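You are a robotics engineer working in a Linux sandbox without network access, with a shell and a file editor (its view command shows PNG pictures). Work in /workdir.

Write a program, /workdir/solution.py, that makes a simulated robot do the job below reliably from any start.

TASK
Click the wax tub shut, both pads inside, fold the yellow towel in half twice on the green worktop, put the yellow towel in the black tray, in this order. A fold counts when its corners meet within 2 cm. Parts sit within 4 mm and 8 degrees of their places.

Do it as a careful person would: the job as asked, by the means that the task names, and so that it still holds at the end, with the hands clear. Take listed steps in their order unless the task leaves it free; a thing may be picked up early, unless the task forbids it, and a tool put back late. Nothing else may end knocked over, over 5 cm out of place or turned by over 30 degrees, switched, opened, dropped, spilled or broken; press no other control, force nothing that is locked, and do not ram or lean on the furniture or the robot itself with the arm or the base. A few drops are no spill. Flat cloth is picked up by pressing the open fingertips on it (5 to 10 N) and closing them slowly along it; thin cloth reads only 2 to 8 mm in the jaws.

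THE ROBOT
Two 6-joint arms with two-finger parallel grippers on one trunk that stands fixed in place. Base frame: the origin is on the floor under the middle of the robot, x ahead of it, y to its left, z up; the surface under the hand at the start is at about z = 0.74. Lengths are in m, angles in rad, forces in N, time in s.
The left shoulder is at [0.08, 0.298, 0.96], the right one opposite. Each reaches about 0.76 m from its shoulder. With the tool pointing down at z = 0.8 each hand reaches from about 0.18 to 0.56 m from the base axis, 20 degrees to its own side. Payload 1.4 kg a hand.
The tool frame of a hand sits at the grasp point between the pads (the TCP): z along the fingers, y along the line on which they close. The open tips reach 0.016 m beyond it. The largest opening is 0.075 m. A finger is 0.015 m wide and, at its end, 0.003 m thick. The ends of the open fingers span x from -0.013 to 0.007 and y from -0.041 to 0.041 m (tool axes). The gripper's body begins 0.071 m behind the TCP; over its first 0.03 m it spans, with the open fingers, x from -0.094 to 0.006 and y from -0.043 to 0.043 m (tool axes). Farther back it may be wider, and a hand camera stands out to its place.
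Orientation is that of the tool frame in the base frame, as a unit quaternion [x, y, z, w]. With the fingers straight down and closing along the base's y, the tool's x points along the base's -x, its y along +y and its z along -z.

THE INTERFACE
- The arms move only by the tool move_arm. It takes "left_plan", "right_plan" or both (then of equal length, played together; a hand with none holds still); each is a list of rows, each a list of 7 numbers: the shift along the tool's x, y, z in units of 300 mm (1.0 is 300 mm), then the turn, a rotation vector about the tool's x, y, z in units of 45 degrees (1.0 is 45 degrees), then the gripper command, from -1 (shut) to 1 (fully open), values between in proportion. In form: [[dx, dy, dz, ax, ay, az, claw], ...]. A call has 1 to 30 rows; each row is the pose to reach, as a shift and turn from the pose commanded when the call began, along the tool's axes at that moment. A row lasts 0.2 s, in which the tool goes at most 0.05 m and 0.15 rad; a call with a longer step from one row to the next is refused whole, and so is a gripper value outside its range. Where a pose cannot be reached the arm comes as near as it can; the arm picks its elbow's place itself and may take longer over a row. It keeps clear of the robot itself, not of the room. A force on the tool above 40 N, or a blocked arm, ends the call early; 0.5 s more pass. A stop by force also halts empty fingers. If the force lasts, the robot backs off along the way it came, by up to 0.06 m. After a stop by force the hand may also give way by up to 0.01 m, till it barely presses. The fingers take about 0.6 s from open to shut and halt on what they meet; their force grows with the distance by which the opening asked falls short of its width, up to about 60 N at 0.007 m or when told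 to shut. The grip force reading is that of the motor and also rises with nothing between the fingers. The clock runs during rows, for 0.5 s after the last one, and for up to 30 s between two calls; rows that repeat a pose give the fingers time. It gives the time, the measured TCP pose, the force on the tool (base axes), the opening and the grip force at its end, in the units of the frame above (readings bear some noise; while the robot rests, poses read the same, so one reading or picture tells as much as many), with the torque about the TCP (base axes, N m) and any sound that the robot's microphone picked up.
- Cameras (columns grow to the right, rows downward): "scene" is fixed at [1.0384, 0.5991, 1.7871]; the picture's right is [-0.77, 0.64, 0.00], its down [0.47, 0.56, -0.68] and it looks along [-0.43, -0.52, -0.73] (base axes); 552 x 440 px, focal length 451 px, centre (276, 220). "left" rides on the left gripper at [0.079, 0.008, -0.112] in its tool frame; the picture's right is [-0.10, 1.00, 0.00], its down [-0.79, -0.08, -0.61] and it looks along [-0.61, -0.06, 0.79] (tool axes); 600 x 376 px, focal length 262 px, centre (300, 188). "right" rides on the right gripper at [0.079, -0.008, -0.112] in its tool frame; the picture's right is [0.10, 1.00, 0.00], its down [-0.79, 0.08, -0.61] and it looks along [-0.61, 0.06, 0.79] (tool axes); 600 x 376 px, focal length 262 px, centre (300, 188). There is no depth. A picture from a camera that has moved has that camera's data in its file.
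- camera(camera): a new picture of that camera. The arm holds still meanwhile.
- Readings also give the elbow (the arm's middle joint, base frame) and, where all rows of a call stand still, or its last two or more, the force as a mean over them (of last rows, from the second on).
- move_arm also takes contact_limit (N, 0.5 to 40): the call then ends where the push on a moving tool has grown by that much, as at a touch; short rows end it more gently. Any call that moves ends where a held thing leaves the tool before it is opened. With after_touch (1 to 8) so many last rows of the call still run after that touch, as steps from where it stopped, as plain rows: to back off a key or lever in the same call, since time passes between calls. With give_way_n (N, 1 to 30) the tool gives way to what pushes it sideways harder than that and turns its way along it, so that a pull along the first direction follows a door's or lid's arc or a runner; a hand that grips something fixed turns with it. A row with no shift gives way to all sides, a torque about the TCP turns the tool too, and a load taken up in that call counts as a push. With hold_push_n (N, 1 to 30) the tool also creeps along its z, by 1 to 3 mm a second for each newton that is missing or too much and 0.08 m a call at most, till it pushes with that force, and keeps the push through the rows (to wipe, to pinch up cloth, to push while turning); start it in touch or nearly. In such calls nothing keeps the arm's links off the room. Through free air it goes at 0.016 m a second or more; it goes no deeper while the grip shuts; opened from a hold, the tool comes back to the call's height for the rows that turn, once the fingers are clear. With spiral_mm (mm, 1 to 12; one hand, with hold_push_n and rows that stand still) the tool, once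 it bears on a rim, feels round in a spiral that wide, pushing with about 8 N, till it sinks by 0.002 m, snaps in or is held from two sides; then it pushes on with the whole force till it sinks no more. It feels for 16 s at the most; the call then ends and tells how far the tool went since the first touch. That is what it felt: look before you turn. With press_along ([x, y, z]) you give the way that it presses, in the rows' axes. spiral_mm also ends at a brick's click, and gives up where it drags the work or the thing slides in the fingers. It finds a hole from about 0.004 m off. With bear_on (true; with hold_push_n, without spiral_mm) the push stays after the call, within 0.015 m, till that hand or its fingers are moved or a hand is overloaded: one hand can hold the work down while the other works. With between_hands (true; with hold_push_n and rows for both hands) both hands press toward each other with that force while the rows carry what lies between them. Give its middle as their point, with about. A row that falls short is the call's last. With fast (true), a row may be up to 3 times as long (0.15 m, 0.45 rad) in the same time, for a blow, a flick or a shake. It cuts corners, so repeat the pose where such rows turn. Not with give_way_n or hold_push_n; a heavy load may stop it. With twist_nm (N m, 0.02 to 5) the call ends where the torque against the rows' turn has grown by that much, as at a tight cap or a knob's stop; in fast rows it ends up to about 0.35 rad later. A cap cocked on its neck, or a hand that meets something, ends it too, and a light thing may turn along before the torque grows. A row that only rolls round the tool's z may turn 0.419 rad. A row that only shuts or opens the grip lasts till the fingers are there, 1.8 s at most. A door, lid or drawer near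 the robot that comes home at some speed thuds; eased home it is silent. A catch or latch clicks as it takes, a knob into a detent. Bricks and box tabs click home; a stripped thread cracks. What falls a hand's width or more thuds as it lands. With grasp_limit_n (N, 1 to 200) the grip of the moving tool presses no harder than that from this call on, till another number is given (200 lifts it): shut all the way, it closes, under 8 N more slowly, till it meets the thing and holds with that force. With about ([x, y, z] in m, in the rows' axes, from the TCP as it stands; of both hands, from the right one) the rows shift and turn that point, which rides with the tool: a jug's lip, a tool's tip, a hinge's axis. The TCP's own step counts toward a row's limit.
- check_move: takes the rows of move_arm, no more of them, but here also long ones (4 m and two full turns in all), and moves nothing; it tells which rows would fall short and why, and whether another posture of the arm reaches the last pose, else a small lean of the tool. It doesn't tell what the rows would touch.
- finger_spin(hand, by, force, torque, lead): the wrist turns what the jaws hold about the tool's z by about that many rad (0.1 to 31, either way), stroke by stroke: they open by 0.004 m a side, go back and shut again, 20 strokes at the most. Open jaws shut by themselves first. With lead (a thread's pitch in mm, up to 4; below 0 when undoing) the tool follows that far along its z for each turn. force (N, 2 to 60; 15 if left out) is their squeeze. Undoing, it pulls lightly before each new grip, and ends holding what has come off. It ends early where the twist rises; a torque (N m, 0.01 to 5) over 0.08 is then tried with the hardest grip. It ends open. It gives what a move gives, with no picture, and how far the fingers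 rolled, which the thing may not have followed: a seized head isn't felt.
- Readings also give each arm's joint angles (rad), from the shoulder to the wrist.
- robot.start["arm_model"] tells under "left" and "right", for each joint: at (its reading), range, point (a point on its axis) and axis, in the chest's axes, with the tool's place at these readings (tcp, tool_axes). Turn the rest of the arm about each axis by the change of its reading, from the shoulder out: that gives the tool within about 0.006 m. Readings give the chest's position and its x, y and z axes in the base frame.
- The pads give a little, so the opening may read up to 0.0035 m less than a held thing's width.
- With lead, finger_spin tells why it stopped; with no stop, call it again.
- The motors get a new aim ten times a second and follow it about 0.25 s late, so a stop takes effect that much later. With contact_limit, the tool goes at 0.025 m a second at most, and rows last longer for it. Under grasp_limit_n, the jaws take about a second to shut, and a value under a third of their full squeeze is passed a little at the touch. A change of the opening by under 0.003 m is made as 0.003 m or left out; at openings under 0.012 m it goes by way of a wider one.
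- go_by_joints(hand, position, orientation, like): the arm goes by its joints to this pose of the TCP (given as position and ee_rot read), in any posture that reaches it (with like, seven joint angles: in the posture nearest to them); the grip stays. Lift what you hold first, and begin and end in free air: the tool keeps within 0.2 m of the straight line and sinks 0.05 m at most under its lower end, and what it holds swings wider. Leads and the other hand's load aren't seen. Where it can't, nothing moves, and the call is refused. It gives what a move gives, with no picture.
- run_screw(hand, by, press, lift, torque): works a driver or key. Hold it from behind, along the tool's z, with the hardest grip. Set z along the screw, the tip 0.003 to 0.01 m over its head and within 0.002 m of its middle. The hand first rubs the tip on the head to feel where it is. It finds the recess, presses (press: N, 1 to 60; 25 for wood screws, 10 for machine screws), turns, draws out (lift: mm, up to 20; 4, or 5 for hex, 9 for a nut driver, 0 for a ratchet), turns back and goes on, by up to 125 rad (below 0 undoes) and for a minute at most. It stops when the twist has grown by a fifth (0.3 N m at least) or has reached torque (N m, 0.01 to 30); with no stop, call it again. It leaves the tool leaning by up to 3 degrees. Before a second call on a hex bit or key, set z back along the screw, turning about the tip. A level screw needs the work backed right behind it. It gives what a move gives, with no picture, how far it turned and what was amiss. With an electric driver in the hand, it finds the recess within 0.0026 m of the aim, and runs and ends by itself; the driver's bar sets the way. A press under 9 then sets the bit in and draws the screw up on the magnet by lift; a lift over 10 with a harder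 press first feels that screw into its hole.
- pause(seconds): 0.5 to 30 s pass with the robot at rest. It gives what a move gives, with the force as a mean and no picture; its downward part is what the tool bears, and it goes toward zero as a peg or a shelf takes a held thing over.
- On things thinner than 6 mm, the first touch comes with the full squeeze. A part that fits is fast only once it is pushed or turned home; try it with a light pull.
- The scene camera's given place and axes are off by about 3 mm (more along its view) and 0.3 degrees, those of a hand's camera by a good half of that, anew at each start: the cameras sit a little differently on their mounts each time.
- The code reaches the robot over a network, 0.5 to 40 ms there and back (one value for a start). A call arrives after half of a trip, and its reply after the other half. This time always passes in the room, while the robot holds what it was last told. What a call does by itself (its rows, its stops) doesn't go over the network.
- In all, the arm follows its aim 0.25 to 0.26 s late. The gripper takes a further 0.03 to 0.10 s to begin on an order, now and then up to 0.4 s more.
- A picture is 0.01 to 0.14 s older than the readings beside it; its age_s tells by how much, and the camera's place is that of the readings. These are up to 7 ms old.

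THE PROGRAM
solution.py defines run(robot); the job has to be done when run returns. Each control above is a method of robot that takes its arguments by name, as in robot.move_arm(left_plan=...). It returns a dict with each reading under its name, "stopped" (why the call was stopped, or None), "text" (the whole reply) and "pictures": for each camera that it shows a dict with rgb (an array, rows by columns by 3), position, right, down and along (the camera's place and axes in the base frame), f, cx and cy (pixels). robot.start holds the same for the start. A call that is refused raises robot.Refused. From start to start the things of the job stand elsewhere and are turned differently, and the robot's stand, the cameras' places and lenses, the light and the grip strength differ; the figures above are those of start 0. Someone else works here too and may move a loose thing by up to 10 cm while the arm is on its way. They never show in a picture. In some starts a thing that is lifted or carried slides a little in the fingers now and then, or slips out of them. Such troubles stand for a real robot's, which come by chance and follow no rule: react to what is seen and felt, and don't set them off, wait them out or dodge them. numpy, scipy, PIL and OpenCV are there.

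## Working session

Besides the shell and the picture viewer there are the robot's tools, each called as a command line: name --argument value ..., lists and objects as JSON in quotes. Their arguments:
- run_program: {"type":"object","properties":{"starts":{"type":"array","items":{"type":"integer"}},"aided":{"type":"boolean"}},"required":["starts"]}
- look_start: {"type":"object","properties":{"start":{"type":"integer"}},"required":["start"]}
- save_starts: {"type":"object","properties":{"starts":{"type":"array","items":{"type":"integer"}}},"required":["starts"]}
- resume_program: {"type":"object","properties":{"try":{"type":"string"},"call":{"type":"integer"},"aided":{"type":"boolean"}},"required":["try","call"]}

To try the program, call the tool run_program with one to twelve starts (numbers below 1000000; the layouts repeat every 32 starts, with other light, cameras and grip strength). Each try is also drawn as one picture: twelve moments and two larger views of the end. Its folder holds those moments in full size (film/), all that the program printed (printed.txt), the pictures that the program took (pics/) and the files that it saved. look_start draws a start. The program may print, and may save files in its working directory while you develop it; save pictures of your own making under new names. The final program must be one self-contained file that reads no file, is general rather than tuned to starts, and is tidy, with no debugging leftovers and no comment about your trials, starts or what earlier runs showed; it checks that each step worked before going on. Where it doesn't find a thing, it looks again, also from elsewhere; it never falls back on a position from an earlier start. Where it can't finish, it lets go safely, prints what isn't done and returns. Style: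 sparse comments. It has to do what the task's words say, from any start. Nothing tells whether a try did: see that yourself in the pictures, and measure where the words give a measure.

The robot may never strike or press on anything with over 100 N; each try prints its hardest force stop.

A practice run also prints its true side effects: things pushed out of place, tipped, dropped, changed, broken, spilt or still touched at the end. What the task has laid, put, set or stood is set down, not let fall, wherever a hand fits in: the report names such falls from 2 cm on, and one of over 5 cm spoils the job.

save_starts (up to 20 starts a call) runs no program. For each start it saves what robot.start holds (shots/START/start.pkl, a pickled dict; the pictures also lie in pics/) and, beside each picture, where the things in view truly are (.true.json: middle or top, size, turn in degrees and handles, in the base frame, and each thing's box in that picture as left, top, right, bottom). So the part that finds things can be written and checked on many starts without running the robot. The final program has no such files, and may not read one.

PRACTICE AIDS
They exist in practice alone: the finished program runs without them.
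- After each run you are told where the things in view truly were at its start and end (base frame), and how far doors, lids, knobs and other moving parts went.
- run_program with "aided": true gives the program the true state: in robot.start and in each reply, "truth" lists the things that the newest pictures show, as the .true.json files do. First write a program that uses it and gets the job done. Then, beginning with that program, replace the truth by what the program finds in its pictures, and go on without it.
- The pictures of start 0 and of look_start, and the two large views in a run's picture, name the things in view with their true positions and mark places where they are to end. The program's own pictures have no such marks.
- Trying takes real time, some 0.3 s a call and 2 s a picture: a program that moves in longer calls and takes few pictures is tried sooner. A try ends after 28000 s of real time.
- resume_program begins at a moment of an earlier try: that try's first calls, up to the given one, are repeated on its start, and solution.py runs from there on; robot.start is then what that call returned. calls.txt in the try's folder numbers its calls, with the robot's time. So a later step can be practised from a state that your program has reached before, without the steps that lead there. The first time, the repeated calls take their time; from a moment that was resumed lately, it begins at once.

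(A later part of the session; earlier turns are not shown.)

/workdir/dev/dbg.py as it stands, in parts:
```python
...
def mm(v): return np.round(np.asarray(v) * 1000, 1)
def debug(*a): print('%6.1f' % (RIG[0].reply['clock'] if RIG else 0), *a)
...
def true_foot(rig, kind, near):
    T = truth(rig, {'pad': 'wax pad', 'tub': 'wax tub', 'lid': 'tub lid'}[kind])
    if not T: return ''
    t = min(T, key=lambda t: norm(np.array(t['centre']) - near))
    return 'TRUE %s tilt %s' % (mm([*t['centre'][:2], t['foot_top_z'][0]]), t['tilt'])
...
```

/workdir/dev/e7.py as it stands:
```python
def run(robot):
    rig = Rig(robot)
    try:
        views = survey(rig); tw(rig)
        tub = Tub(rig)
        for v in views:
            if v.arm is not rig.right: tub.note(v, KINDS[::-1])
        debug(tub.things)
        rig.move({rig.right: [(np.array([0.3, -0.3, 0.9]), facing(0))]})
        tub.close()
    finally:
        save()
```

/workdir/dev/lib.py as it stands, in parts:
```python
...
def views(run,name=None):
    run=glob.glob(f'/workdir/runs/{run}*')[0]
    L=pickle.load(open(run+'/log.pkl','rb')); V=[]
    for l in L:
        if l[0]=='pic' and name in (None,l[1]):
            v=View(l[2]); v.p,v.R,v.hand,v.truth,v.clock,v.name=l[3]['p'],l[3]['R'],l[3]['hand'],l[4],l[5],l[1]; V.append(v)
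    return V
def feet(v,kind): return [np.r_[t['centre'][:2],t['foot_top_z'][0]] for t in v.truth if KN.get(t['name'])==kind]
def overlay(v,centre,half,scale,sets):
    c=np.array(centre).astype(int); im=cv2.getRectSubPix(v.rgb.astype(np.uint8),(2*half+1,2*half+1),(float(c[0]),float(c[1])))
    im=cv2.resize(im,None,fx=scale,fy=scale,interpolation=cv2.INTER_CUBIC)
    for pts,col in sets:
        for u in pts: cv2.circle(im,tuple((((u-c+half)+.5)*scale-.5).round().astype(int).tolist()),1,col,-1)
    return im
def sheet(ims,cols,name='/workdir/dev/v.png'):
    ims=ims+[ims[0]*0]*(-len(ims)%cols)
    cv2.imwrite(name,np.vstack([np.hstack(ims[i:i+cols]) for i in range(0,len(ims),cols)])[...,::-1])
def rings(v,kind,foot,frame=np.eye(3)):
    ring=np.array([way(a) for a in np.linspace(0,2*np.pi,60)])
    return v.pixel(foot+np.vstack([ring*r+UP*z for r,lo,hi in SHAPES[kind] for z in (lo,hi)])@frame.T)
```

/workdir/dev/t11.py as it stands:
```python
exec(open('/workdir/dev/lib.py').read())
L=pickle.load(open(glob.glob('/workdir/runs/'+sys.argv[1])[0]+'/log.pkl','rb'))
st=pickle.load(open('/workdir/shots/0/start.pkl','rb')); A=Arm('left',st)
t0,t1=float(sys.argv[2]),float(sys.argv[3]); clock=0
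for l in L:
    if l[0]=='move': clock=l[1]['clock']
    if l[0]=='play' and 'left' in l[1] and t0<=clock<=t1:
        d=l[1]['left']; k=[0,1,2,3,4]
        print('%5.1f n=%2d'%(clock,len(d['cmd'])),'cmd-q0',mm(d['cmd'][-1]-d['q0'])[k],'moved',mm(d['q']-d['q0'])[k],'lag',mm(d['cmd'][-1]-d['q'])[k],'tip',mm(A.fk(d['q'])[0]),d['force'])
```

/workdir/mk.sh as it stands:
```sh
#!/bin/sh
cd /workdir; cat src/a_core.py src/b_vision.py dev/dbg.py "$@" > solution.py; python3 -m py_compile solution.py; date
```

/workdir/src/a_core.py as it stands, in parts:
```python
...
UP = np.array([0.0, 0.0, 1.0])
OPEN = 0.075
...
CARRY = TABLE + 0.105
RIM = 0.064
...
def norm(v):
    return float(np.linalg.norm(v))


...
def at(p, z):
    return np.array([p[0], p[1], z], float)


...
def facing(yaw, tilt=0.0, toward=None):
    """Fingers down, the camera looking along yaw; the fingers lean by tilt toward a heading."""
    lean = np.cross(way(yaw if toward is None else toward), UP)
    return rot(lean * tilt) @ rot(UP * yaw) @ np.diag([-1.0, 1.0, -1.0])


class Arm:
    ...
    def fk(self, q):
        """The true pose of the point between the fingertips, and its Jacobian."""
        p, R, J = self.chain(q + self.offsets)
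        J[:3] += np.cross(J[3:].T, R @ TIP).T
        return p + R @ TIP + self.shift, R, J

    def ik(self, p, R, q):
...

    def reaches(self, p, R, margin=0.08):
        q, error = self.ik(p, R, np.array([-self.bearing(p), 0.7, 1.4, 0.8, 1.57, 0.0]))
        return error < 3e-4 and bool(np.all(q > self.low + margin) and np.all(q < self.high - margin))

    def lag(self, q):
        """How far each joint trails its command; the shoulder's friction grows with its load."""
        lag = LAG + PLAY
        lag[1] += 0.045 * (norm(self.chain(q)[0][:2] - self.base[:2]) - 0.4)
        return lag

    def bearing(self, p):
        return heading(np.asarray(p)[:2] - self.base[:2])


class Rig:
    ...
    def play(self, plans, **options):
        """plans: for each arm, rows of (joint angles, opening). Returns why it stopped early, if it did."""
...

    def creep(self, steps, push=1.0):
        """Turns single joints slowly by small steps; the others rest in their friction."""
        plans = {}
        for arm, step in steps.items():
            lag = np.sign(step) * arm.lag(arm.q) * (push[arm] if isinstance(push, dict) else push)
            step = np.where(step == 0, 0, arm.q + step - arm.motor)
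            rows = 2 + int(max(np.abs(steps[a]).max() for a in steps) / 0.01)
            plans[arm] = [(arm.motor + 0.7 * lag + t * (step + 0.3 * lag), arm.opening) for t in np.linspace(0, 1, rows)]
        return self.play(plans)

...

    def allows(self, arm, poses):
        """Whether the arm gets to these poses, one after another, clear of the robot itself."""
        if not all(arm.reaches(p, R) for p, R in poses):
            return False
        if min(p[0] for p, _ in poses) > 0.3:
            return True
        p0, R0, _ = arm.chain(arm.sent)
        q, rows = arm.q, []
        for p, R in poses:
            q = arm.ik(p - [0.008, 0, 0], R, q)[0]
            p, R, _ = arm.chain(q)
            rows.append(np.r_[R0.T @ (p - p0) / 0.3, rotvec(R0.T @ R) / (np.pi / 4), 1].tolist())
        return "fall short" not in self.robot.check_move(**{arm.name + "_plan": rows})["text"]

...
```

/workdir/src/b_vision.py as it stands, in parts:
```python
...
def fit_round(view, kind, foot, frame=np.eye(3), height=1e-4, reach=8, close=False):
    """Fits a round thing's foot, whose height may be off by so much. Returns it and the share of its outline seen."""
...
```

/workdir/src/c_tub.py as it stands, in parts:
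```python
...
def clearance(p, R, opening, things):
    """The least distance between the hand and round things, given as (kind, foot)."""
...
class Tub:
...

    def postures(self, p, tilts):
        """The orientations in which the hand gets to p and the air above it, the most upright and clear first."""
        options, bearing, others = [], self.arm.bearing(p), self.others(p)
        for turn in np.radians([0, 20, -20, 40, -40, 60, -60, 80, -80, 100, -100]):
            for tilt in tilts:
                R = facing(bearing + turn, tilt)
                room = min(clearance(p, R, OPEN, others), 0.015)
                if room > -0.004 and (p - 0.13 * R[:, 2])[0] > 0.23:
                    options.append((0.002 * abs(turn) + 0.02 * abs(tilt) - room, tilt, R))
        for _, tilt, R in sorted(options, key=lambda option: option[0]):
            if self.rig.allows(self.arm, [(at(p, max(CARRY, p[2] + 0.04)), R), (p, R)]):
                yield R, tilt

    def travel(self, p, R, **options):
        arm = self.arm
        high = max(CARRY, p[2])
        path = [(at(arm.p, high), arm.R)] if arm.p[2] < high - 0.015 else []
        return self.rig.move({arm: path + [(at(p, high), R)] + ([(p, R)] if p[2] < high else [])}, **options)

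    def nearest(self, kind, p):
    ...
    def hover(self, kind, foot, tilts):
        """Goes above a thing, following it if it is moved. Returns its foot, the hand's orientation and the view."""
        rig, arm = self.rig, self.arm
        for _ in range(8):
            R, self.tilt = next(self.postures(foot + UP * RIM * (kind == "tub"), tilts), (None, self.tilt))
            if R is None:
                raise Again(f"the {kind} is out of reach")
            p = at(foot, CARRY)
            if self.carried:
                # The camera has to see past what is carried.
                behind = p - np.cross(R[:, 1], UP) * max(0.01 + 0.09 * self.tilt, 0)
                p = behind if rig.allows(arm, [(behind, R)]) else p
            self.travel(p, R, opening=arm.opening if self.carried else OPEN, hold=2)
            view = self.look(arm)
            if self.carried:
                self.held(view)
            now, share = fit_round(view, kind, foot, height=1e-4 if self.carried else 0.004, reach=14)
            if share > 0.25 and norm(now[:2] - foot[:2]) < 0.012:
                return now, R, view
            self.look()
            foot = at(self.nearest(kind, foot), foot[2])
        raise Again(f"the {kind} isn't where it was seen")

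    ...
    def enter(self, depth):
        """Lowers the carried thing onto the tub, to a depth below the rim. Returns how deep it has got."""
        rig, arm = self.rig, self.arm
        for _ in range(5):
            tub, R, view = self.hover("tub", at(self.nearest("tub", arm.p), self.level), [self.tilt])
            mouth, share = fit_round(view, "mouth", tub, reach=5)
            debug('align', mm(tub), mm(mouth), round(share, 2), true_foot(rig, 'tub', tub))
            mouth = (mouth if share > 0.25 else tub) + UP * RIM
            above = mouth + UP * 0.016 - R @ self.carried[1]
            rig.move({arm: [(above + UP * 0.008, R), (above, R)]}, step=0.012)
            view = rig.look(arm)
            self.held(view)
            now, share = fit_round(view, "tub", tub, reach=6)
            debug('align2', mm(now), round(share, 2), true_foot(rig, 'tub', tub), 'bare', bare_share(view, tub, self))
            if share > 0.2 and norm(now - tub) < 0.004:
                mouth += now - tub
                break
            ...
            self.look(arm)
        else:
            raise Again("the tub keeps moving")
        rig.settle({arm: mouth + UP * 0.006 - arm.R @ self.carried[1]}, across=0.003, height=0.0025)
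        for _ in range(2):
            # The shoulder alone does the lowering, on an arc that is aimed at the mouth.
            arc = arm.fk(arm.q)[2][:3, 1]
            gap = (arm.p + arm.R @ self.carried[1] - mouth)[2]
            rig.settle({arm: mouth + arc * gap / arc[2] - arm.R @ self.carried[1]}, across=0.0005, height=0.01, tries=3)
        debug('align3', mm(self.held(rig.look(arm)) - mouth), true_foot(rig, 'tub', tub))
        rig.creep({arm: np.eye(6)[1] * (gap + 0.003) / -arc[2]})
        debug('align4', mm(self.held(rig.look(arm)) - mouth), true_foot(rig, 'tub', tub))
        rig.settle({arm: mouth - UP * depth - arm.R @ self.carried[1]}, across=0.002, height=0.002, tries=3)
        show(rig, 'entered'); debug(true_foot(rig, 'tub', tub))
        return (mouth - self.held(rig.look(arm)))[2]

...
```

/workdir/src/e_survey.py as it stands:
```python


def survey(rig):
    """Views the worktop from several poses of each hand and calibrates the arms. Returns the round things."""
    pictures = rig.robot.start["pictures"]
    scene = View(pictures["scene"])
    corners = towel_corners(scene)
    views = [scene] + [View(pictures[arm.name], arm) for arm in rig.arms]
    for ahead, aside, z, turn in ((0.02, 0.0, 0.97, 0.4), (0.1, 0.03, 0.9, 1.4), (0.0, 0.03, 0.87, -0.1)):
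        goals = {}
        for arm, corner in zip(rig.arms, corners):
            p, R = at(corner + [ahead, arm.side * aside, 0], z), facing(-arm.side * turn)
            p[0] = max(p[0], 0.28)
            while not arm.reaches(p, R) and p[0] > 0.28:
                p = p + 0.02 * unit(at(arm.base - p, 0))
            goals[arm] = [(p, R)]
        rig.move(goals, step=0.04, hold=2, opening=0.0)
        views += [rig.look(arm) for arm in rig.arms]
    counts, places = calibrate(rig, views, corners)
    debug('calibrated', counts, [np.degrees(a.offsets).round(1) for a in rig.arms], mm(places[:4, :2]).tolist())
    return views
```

```bash
cd /workdir && python3 dev/t11.py 013_start26 92 107; echo; python3 dev/t11.py 013_start0 62 74;  echo; python3 dev/t11.py 013_start0 92 104; cat > dev/t12.py <<'EOF'
exec(open('/workdir/dev/lib.py').read())
ims=[]
for run,ts in (('013_start26',(61.6,92.3,94.1)),('013_start0',(62.8,92.8,94.2)),('013_start10',(110.8,112,113.4))):
    V=views(run,'left')
    for t in ts:
        v=min(V,key=lambda v:abs(v.clock-t)); f=feet(v,'tub')[0]
        ims.append(overlay(v,(300,115),115,2.2,[(rings(v,'mouth',f),(255,0,0))]))
sheet(ims,3)
EOF
python3 dev/t12.py
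```

```text
 92.3 n=13 cmd-q0 [ 399.9  384.1 -940.3  583.4   -8.4] moved [ 395.3  354.9 -908.1  564.9    3.3] lag [  4.6  29.3 -32.2  18.5 -11.7] tip [533.7 517.2 841. ] [-4.7 -2.  -0.4]
 94.1 n= 6 cmd-q0 [ -17.1  251.  -344.5  118.    -4.1] moved [ -11.5  211.6 -326.4  108.3   -0.1] lag [ -5.5  39.3 -18.1   9.7  -4. ] tip [564.7 538.  824.8] [-2.4 -1.7  1.1]
 95.3 n= 3 cmd-q0 [  0.   38.4   0.  -28.4 -16. ] moved [ 2.  18.5 -4.3 -3.1 -2. ] lag [ -2.   19.9   4.3 -25.3 -14. ] tip [564.7 536.4 816.3] [-4.  -1.7  0.5]
 96.4 n= 3 cmd-q0 [  0.    0.    0.  -25.8 -15.8] moved [  2.5  -0.2 -14.1   0.   -0.9] lag [ -2.5   0.2  14.1 -25.8 -14.9] tip [568.8 536.6 820.8] [-3.1 -1.7  0.1]
 97.3 n= 2 cmd-q0 [  0.    0.    0.  -17.5 -13.2] moved [-0.2 -0.9  0.9 -1.6  0. ] lag [  0.2   0.9  -0.9 -15.9 -13.2] tip [569.1 536.8 821.1] [-3.1 -0.5 -0.3]
 98.2 n= 2 cmd-q0 [  0.    0.    0.  -18.3 -14.9] moved [-0.8 -0.1  0.2 -1.6 -2.4] lag [  0.8   0.1  -0.2 -16.7 -12.6] tip [569.4 537.  821.2] [-3.8 -1.7 -1. ]
 99.1 n= 2 cmd-q0 [  0.    0.    0.  -19.3 -14.3] moved [ 0.6 -0.8 -0.7 -0.4 -1.6] lag [ -0.6   0.8   0.7 -18.9 -12.7] tip [570.  536.6 821.9] [-5.9 -2.5 -1.7]
100.0 n= 2 cmd-q0 [  0.    0.    0.  -14.1  -9.1] moved [-1.4 -0.2 -6.   0.2 -0.2] lag [  1.4   0.2   6.  -14.3  -8.9] tip [571.1 537.9 823.8] [-5.  -2.4  0.5]
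101.0 n= 2 cmd-q0 [  0.    0.    0.    0.  -10.6] moved [ 0.2 -0.2 -3.4  1.6 -0.1] lag [ -0.2   0.2   3.4  -1.6 -10.6] tip [571.6 538.  824.9] [-4.8 -2.4 -1.5]
101.9 n= 2 cmd-q0 [  0.    0.    0.   13.9 -12.3] moved [-1.1  1.8  1.5  3.4 -3. ] lag [ 1.1 -1.8 -1.5 10.5 -9.3] tip [570.3 537.4 823.3] [ 0.9  0.4 -1. ]
103.2 n= 4 cmd-q0 [ 0.  51.6  0.   0.   0. ] moved [ 0.3  9.2 20.2 -4.6  0.2] lag [ -0.3  42.4 -20.2   4.6  -0.2] tip [565.3 535.  812.4] [-0.7  0.3  1.3]
104.5 n= 4 cmd-q0 [  0.   46.6   0.  -36.5   0. ] moved [ -0.4   5.1  -0.  -24.    3.1] lag [  0.4  41.5   0.  -12.4  -3.1] tip [569.9 538.  811. ] [-1.5 -0.1  3. ]
105.7 n= 3 cmd-q0 [  0.   47.9   0.  -12.6   0. ] moved [ -1.   15.5   4.7 -11.1   2. ] lag [ 1.  32.3 -4.7 -1.5 -2. ] tip [568.7 538.4 801.7] [-1.5 -0.6  1.7]
106.6 n= 2 cmd-q0 [ 0.  75.  44.4 17.   0.8] moved [-1.2  5.4  5.4 -9.8  1.8] lag [ 1.2 69.6 39.  26.8 -0.9] tip [568.4 539.5 797.7] [ 2.9  1.4 12.7]

 62.8 n=13 cmd-q0 [-480.  -357.4  350.3   -9.2   14.5] moved [-482.5 -334.   351.1   -3.3    8.8] lag [  2.5 -23.4  -0.8  -5.9   5.7] tip [491.1 414.5 838.1] [ 4.2  0.8 -0.4]
 64.3 n= 5 cmd-q0 [  20.9  180.1 -206.9   49.7   -2.9] moved [  16.3  150.8 -206.3   57.2   -1.7] lag [ 4.7 29.3 -0.6 -7.5 -1.2] tip [519.7 413.1 821.5] [0.7 0.5 1.6]
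 65.7 n= 4 cmd-q0 [  0.   37.7   0.  -33.6  23.8] moved [ -1.8   6.1  -0.4 -22.9  10.9] lag [  1.8  31.7   0.4 -10.7  12.9] tip [524.1 417.  818.7] [0.4 0.2 0.7]
 66.8 n= 3 cmd-q0 [ 0.  37.5  0.   0.  14.6] moved [-0.5 13.6 -1.2 -2.1  4.8] lag [ 0.5 23.9  1.2  2.1  9.8] tip [522.9 417.9 812.8] [-2.9 -0.3  0.4]
 67.7 n= 2 cmd-q0 [  0.    0.    0.  -14.7   7.3] moved [ 0.9  0.2  1.4 -1.6  2.1] lag [ -0.9  -0.2  -1.4 -13.1   5.3] tip [522.9 417.8 812.4] [1.6 1.  1.2]
 68.6 n= 2 cmd-q0 [  0.    0.    0.  -16.2   0. ] moved [-0.8  0.2 -0.2 -3.4 -1.7] lag [  0.8  -0.2   0.2 -12.9   1.7] tip [523.7 418.1 812.3] [0.9 0.6 0.3]
 69.7 n= 3 cmd-q0 [ 0.  41.8  0.   0.   0. ] moved [-0.6 16.3 -1.4  2.5 -0.1] lag [ 0.6 25.4  1.4 -2.5  0.1] tip [521.  417.7 805.2] [-1.4 -0.2  0.6]
 70.9 n= 3 cmd-q0 [  0.   29.4   0.  -28.2  -8.6] moved [-1.3  1.7  0.5 -1.9 -1.5] lag [  1.3  27.7  -0.5 -26.3  -7. ] tip [521.1 418.1 804.3] [-1.7  0.1  1.1]
 72.0 n= 3 cmd-q0 [  0.   33.1   0.  -28.7   0. ] moved [ 1.2 -0.1  1.  -1.2  1.6] lag [ -1.2  33.2  -1.  -27.5  -1.6] tip [521.2 417.8 804.1] [-0.9 -0.3  2.9]
 73.1 n= 3 cmd-q0 [  0.   38.3   0.  -30.4   0. ] moved [ 0.   1.  -1.5  1.2  0. ] lag [ -0.   37.3   1.5 -31.6  -0. ] tip [521.1 417.8 804. ] [-1.9 -0.1  3.8]
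 74.0 n= 2 cmd-q0 [0. 0. 0. 0. 0.] moved [ -0.1  -0.7   2.5 -12.2   0. ] lag [ 0.1  0.7 -2.5 12.2 -0. ] tip [523.6 418.5 803.6] [0.5 0.1 0.2]

 92.8 n=17 cmd-q0 [-529.5  197.2 -641.1  462.     0.5] moved [-531.6  158.3 -595.7  434.7    1.8] lag [  2.1  38.9 -45.4  27.3  -1.3] tip [511.1 413.9 838.4] [-6.4 -2.  -0.7]
 94.2 n= 4 cmd-q0 [-12.9 118.8 -98.4   8.2  -1.3] moved [-10.6  89.5 -90.3  11.3  -0.2] lag [-2.3 29.2 -8.1 -3.1 -1.2] tip [517.8 421.6 818.4] [1.2 0.  0.1]
 95.3 n= 3 cmd-q0 [  0.   33.2   0.  -28.6 -17.1] moved [ 2.  12.7 -5.5 -5.4 -5. ] lag [ -2.   20.5   5.5 -23.2 -12.1] tip [519.3 420.2 813.8] [-4.1 -1.1  1. ]
 96.5 n= 3 cmd-q0 [  0.    0.    0.  -27.2 -12. ] moved [-0.4  2.4  0.2 -5.7 -1.8] lag [  0.4  -2.4  -0.2 -21.4 -10.2] tip [520.3 420.4 812.5] [-2.8 -0.1 -0.4]
 97.6 n= 3 cmd-q0 [  0.    0.    0.  -25.2 -11.9] moved [ 0.5  1.  -2.  -1.2 -2.2] lag [ -0.5  -1.    2.  -24.   -9.7] tip [521.2 419.9 812.5] [-4.2 -2.1 -1. ]
 98.7 n= 3 cmd-q0 [  0.    0.    0.  -25.2 -11.4] moved [  1.5  -2.8   5.1 -14.    0.2] lag [ -1.5   2.8  -5.1 -11.2 -11.6] tip [523.8 420.1 812.2] [0.7 0.9 0.7]
 99.6 n= 2 cmd-q0 [ 0.   0.   0.  12.9 -7.9] moved [-0.6  0.3 -0.6  0.9  0.2] lag [ 0.6 -0.3  0.6 11.9 -8.2] tip [523.6 420.4 812.2] [ 0.1  0.6 -0.8]
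100.5 n= 2 cmd-q0 [ 0.   0.   0.  14.3 -9.9] moved [-0.5 -0.9  1.9  0.4  0.1] lag [  0.5   0.9  -1.9  13.8 -10. ] tip [523.1 420.5 812.2] [3.4 1.  1.1]
101.6 n= 3 cmd-q0 [ 0.  44.9  0.   0.   0. ] moved [-1.3 16.3 -1.3  2.1 -0.2] lag [ 1.3 28.6  1.3 -2.1  0.2] tip [520.5 420.2 805.1] [-0.2 -0.4  1.1]
102.8 n= 3 cmd-q0 [  0.   39.4   0.  -26.3  -8.3] moved [ 0.1  9.9  1.2 -9.2 -0.1] lag [ -0.1  29.6  -1.2 -17.1  -8.2] tip [520.9 420.3 800. ] [-3.7 -0.4  0.1]
103.7 n= 2 cmd-q0 [  0.   34.7   0.  -20.   -9.9] moved [-0.1 10.3 -3.  -0.9 -1.9] lag [  0.1  24.5   3.  -19.1  -8. ] tip [520.4 419.8 796. ] [-4.4 -0.8  2.3]
```

View /workdir/dev/v.png

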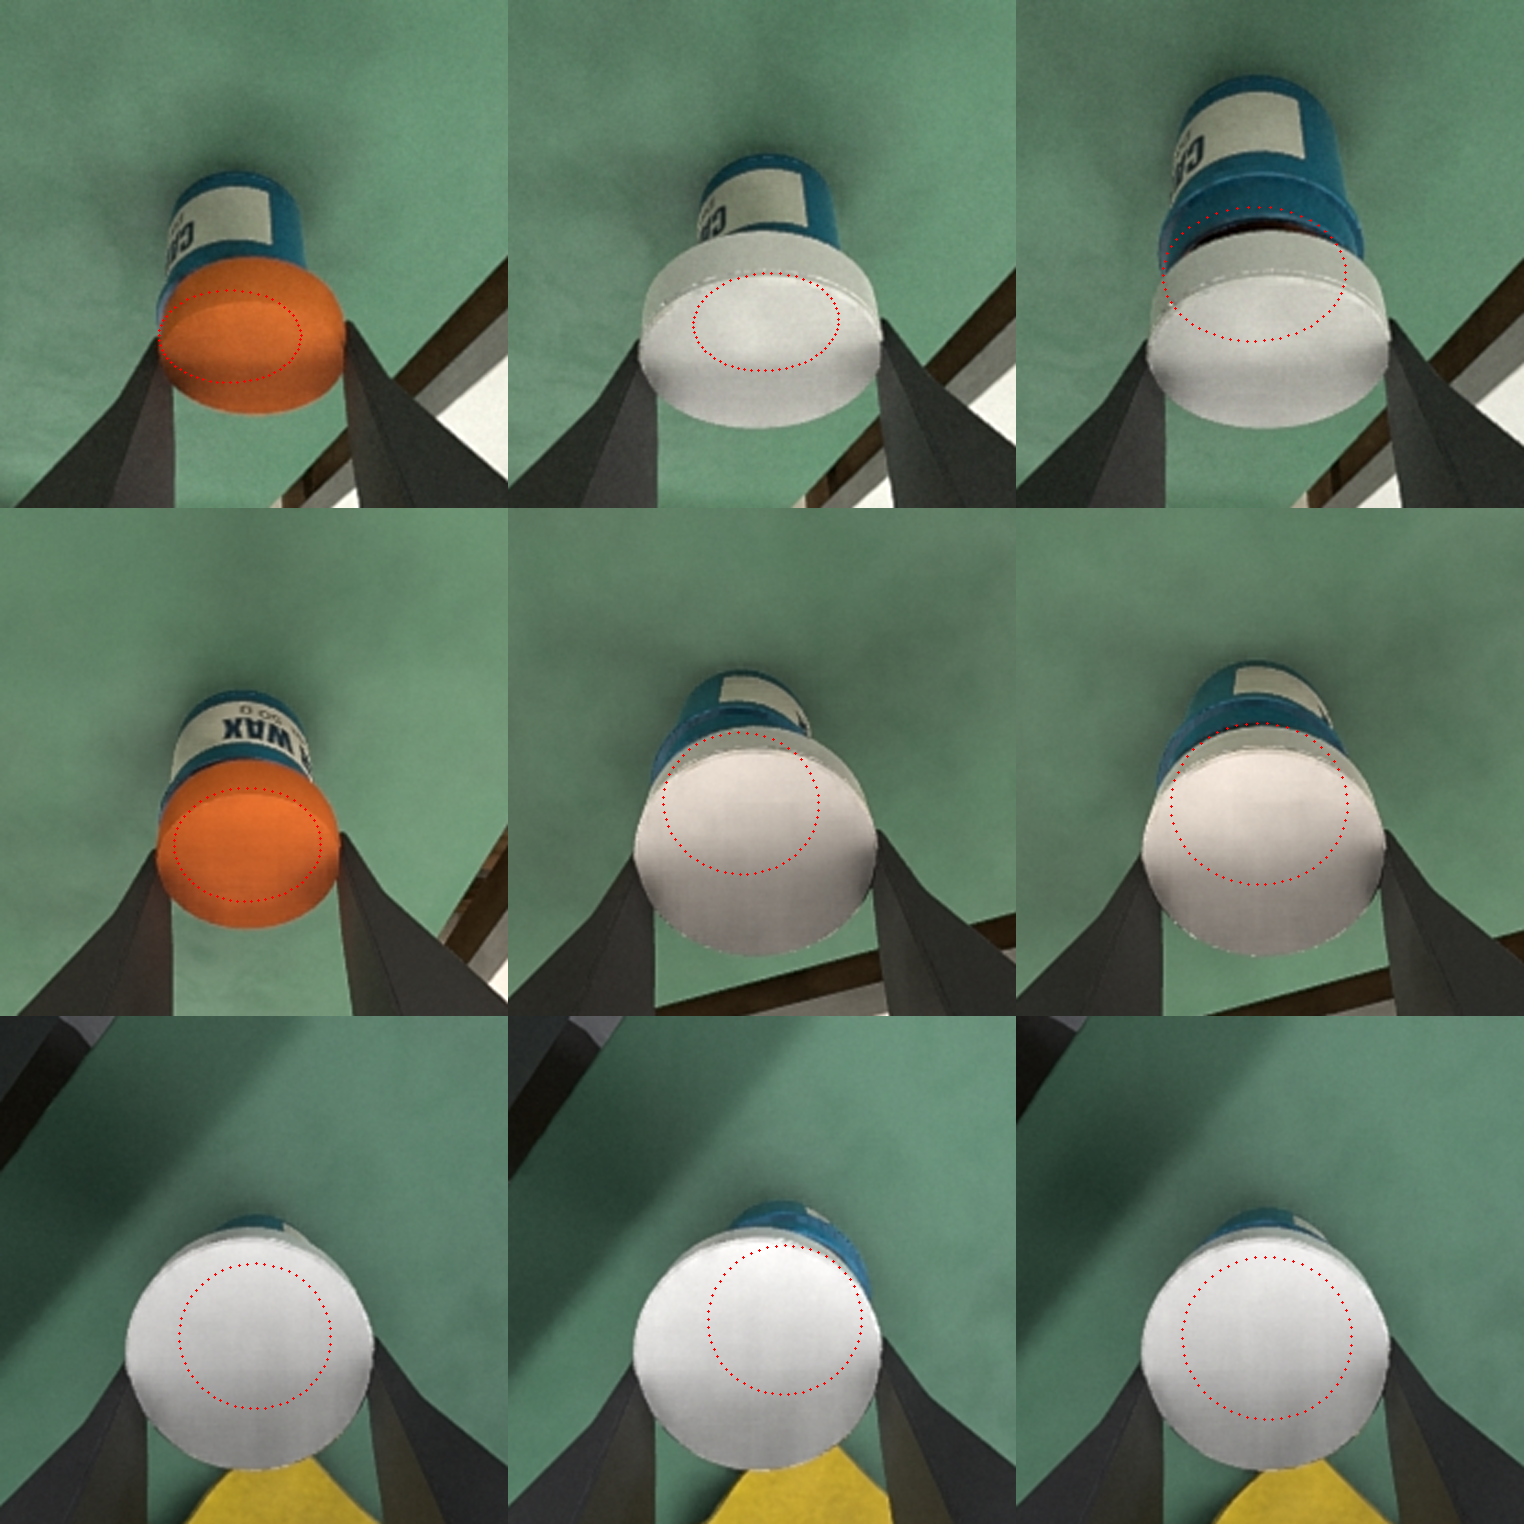

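```bash
cd /workdir && python3 - <<'EOF'
s=open('src/a_core.py').read()
i=s.index('    def creep(self'); j=s.index('    def allows(self')
s=s[:i]+'''    def creep(self, aims):
        """Eases the joints' commands over to these angles."""
        rows = 2 + int(max(np.max(np.abs(aim - arm.motor) - arm.lag(arm.q)) for arm, aim in aims.items()).clip(0) / 0.01)
        plans = {}
        for arm, aim in aims.items():
            taut = arm.motor + np.clip(aim - arm.motor, -0.7 * arm.lag(arm.q), 0.7 * arm.lag(arm.q))
            plans[arm] = [(q, arm.opening) for q in np.linspace(taut, aim, rows)]
        return self.play(plans)

    def settle(self, goals, across=0.001, height=0.002, tries=6):
        """Creeps up on fingertip positions: the shoulder sets the height, the wrist the rest; the elbow is too jerky."""
        last = {arm: np.zeros(6) for arm in goals}
        for _ in range(tries):
            aims = {}
            for arm, goal in goals.items():
                p, _, J = arm.fk(arm.q)
                error, step = goal - p, np.zeros(6)
                if abs(error[2]) > height:
                    step[[1, 3, 4]] = np.linalg.lstsq(J[:3, [1, 3, 4]], error, rcond=0.02)[0]
                elif norm(error[:2]) > across:
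                    step[3:5] = np.linalg.lstsq(J[:2, 3:5], error[:2], rcond=0.02)[0]
                step = np.clip(step, -0.08, 0.08) * (np.abs(step) > 0.002)
                if step.any():
                    fresh = arm.q + step + np.sign(step) * arm.lag(arm.q) * np.where(step * last[arm] < 0, 0.75, 0.9)
                    further = arm.sent + np.sign(step) * np.clip(np.abs(step), 0.0035, 0.012)
                    aims[arm] = np.where(step == 0, arm.motor, np.where(step * last[arm] > 0, further, fresh))
                last[arm] = step
            if not aims or self.creep(aims):
                break

'''+s[j:]
i=s.index('    def reaches(self'); j=s.index('    def lag(self')
s=s[:i]+'''    def bend(self, p, R, margin=0.08):
        """The elbow's angle at a pose; 0 if the pose is out of reach."""
        q, error = self.ik(p, R, np.array([-self.bearing(p), 0.7, 1.4, 0.8, 1.57, 0.0]))
        return q[2] * (error < 3e-4 and np.all(q > self.low + margin) and np.all(q < self.high - margin))

'''+s[j:]
s=s.replace('arm.reaches(p, R) for','arm.bend(p, R) for')
open('src/a_core.py','w').write(s)
s=open('src/e_survey.py').read().replace('arm.reaches','arm.bend'); open('src/e_survey.py','w').write(s)

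s=open('src/c_tub.py').read()
i=s.index('    def postures(self'); j=s.index('    def travel(self')
s=s[:i]+'''    def postures(self, p, tilts):
        """The orientations in which the hand gets to p and the air above it: upright, clear and unstretched ones first."""
        options, arm, others = [], self.arm, self.others(p)
        for turn in np.radians([0, 20, -20, 40, -40, 60, -60, 80, -80, 100, -100]):
            for tilt in tilts:
                R = facing(arm.bearing(p) + turn, tilt)
                room = min(clearance(p, R, OPEN, others), 0.015)
                if room > -0.004 and (p - 0.13 * R[:, 2])[0] > 0.23:
                    options.append((0.002 * abs(turn) + 0.02 * abs(tilt) - room, False, tilt, R))
        while options:
            options.sort(key=lambda option: -option[0])
            cost, rated, tilt, R = options.pop()
            if not rated:
                bend = arm.bend(p, R)
                options += [(cost + 0.012 * max(0.95 - bend, 0), True, tilt, R)] if bend else []
            elif self.rig.allows(arm, [(at(p, max(CARRY, p[2] + 0.04)), R), (p, R)]):
                yield R, tilt

'''+s[j:]
s=s.replace('''                behind = p - np.cross(R[:, 1], UP) * max(0.01 + 0.09 * self.tilt, 0)
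                p = behind if rig.allows(arm, [(behind, R)]) else p''','''                beyond = p + np.cross(R[:, 1], UP) * np.clip(0.03 - 0.09 * self.tilt, 0, 0.04)
                p = next((q for q in (beyond, (p + beyond) / 2) if rig.allows(arm, [(q, R)])), p)''')
s=s.replace('''            mouth, share = fit_round(view, "mouth", tub, reach=5)
            debug('align', mm(tub), mm(mouth), round(share, 2), true_foot(rig, 'tub', tub))
            mouth = (mouth if share > 0.25 else tub) + UP * RIM
''','''            mouth, share = fit_round(view, "mouth", tub, height=0.002, reach=6)
            mouth = mouth if share > 0.4 else tub
            tub = fit_round(view, "tub", mouth, reach=4)[0]
            debug('align', mm(tub), mm(mouth), round(share, 2), true_foot(rig, 'tub', tub), 'tilt', self.tilt)
            mouth = mouth + UP * RIM
''')
s=s.replace('''        rig.creep({arm: np.eye(6)[1] * (gap + 0.003) / -arc[2]})''','''        rig.creep({arm: arm.motor + np.eye(6)[1] * ((gap + 0.003) / -arc[2] + arm.lag(arm.q))})''')
s=s.replace('across=0.0005, height=0.01, tries=3)','across=0.0006, height=0.01, tries=4)')
open('src/c_tub.py','w').write(s)
EOF
./mk.sh src/c_tub.py src/e_survey.py dev/e7.py
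cat > dev/rep.py <<'EOF'
import sys,glob,re
import numpy as np
for d in sorted(glob.glob('/workdir/runs/%s_*'%sys.argv[1])):
    L=open(d+'/printed.txt').read().split('\n'); print('==',d.split('/')[-1], L[-2][:90] if len(L)>1 else '')
    num=lambda s:np.array([float(x) for x in s.split()])
    for i,l in enumerate(L):
        if re.search(r'AGAIN|STOP|settled|Trouble|Error',l): print('  ',l[:110] if 'settled' not in l else l[:40])
        m=re.search(r'(align[34]) \[(.*?)\] TRUE \[(.*?)\]',l)
        if m:
            h=re.search(r'held (\w+) .*\] (\S+) \[.*TRUE \[(.*?)\] tilt (\d+)',L[i-1])
            if h: print('  ',l[:6],m[1],h[1],'est',num(m[2]),'true',num(h[3])-num(m[3])-[0,0,64],'tilt',h[4],'share',h[2])
        if ' align ' in l: print('  ',l[:6],'align',re.search(r'\] (\S+) TRUE',l)[1] if 'TRUE' in l else '',l[-24:].split('tilt')[-1][:6])
EOF
```

```text
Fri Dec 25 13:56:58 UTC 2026
```

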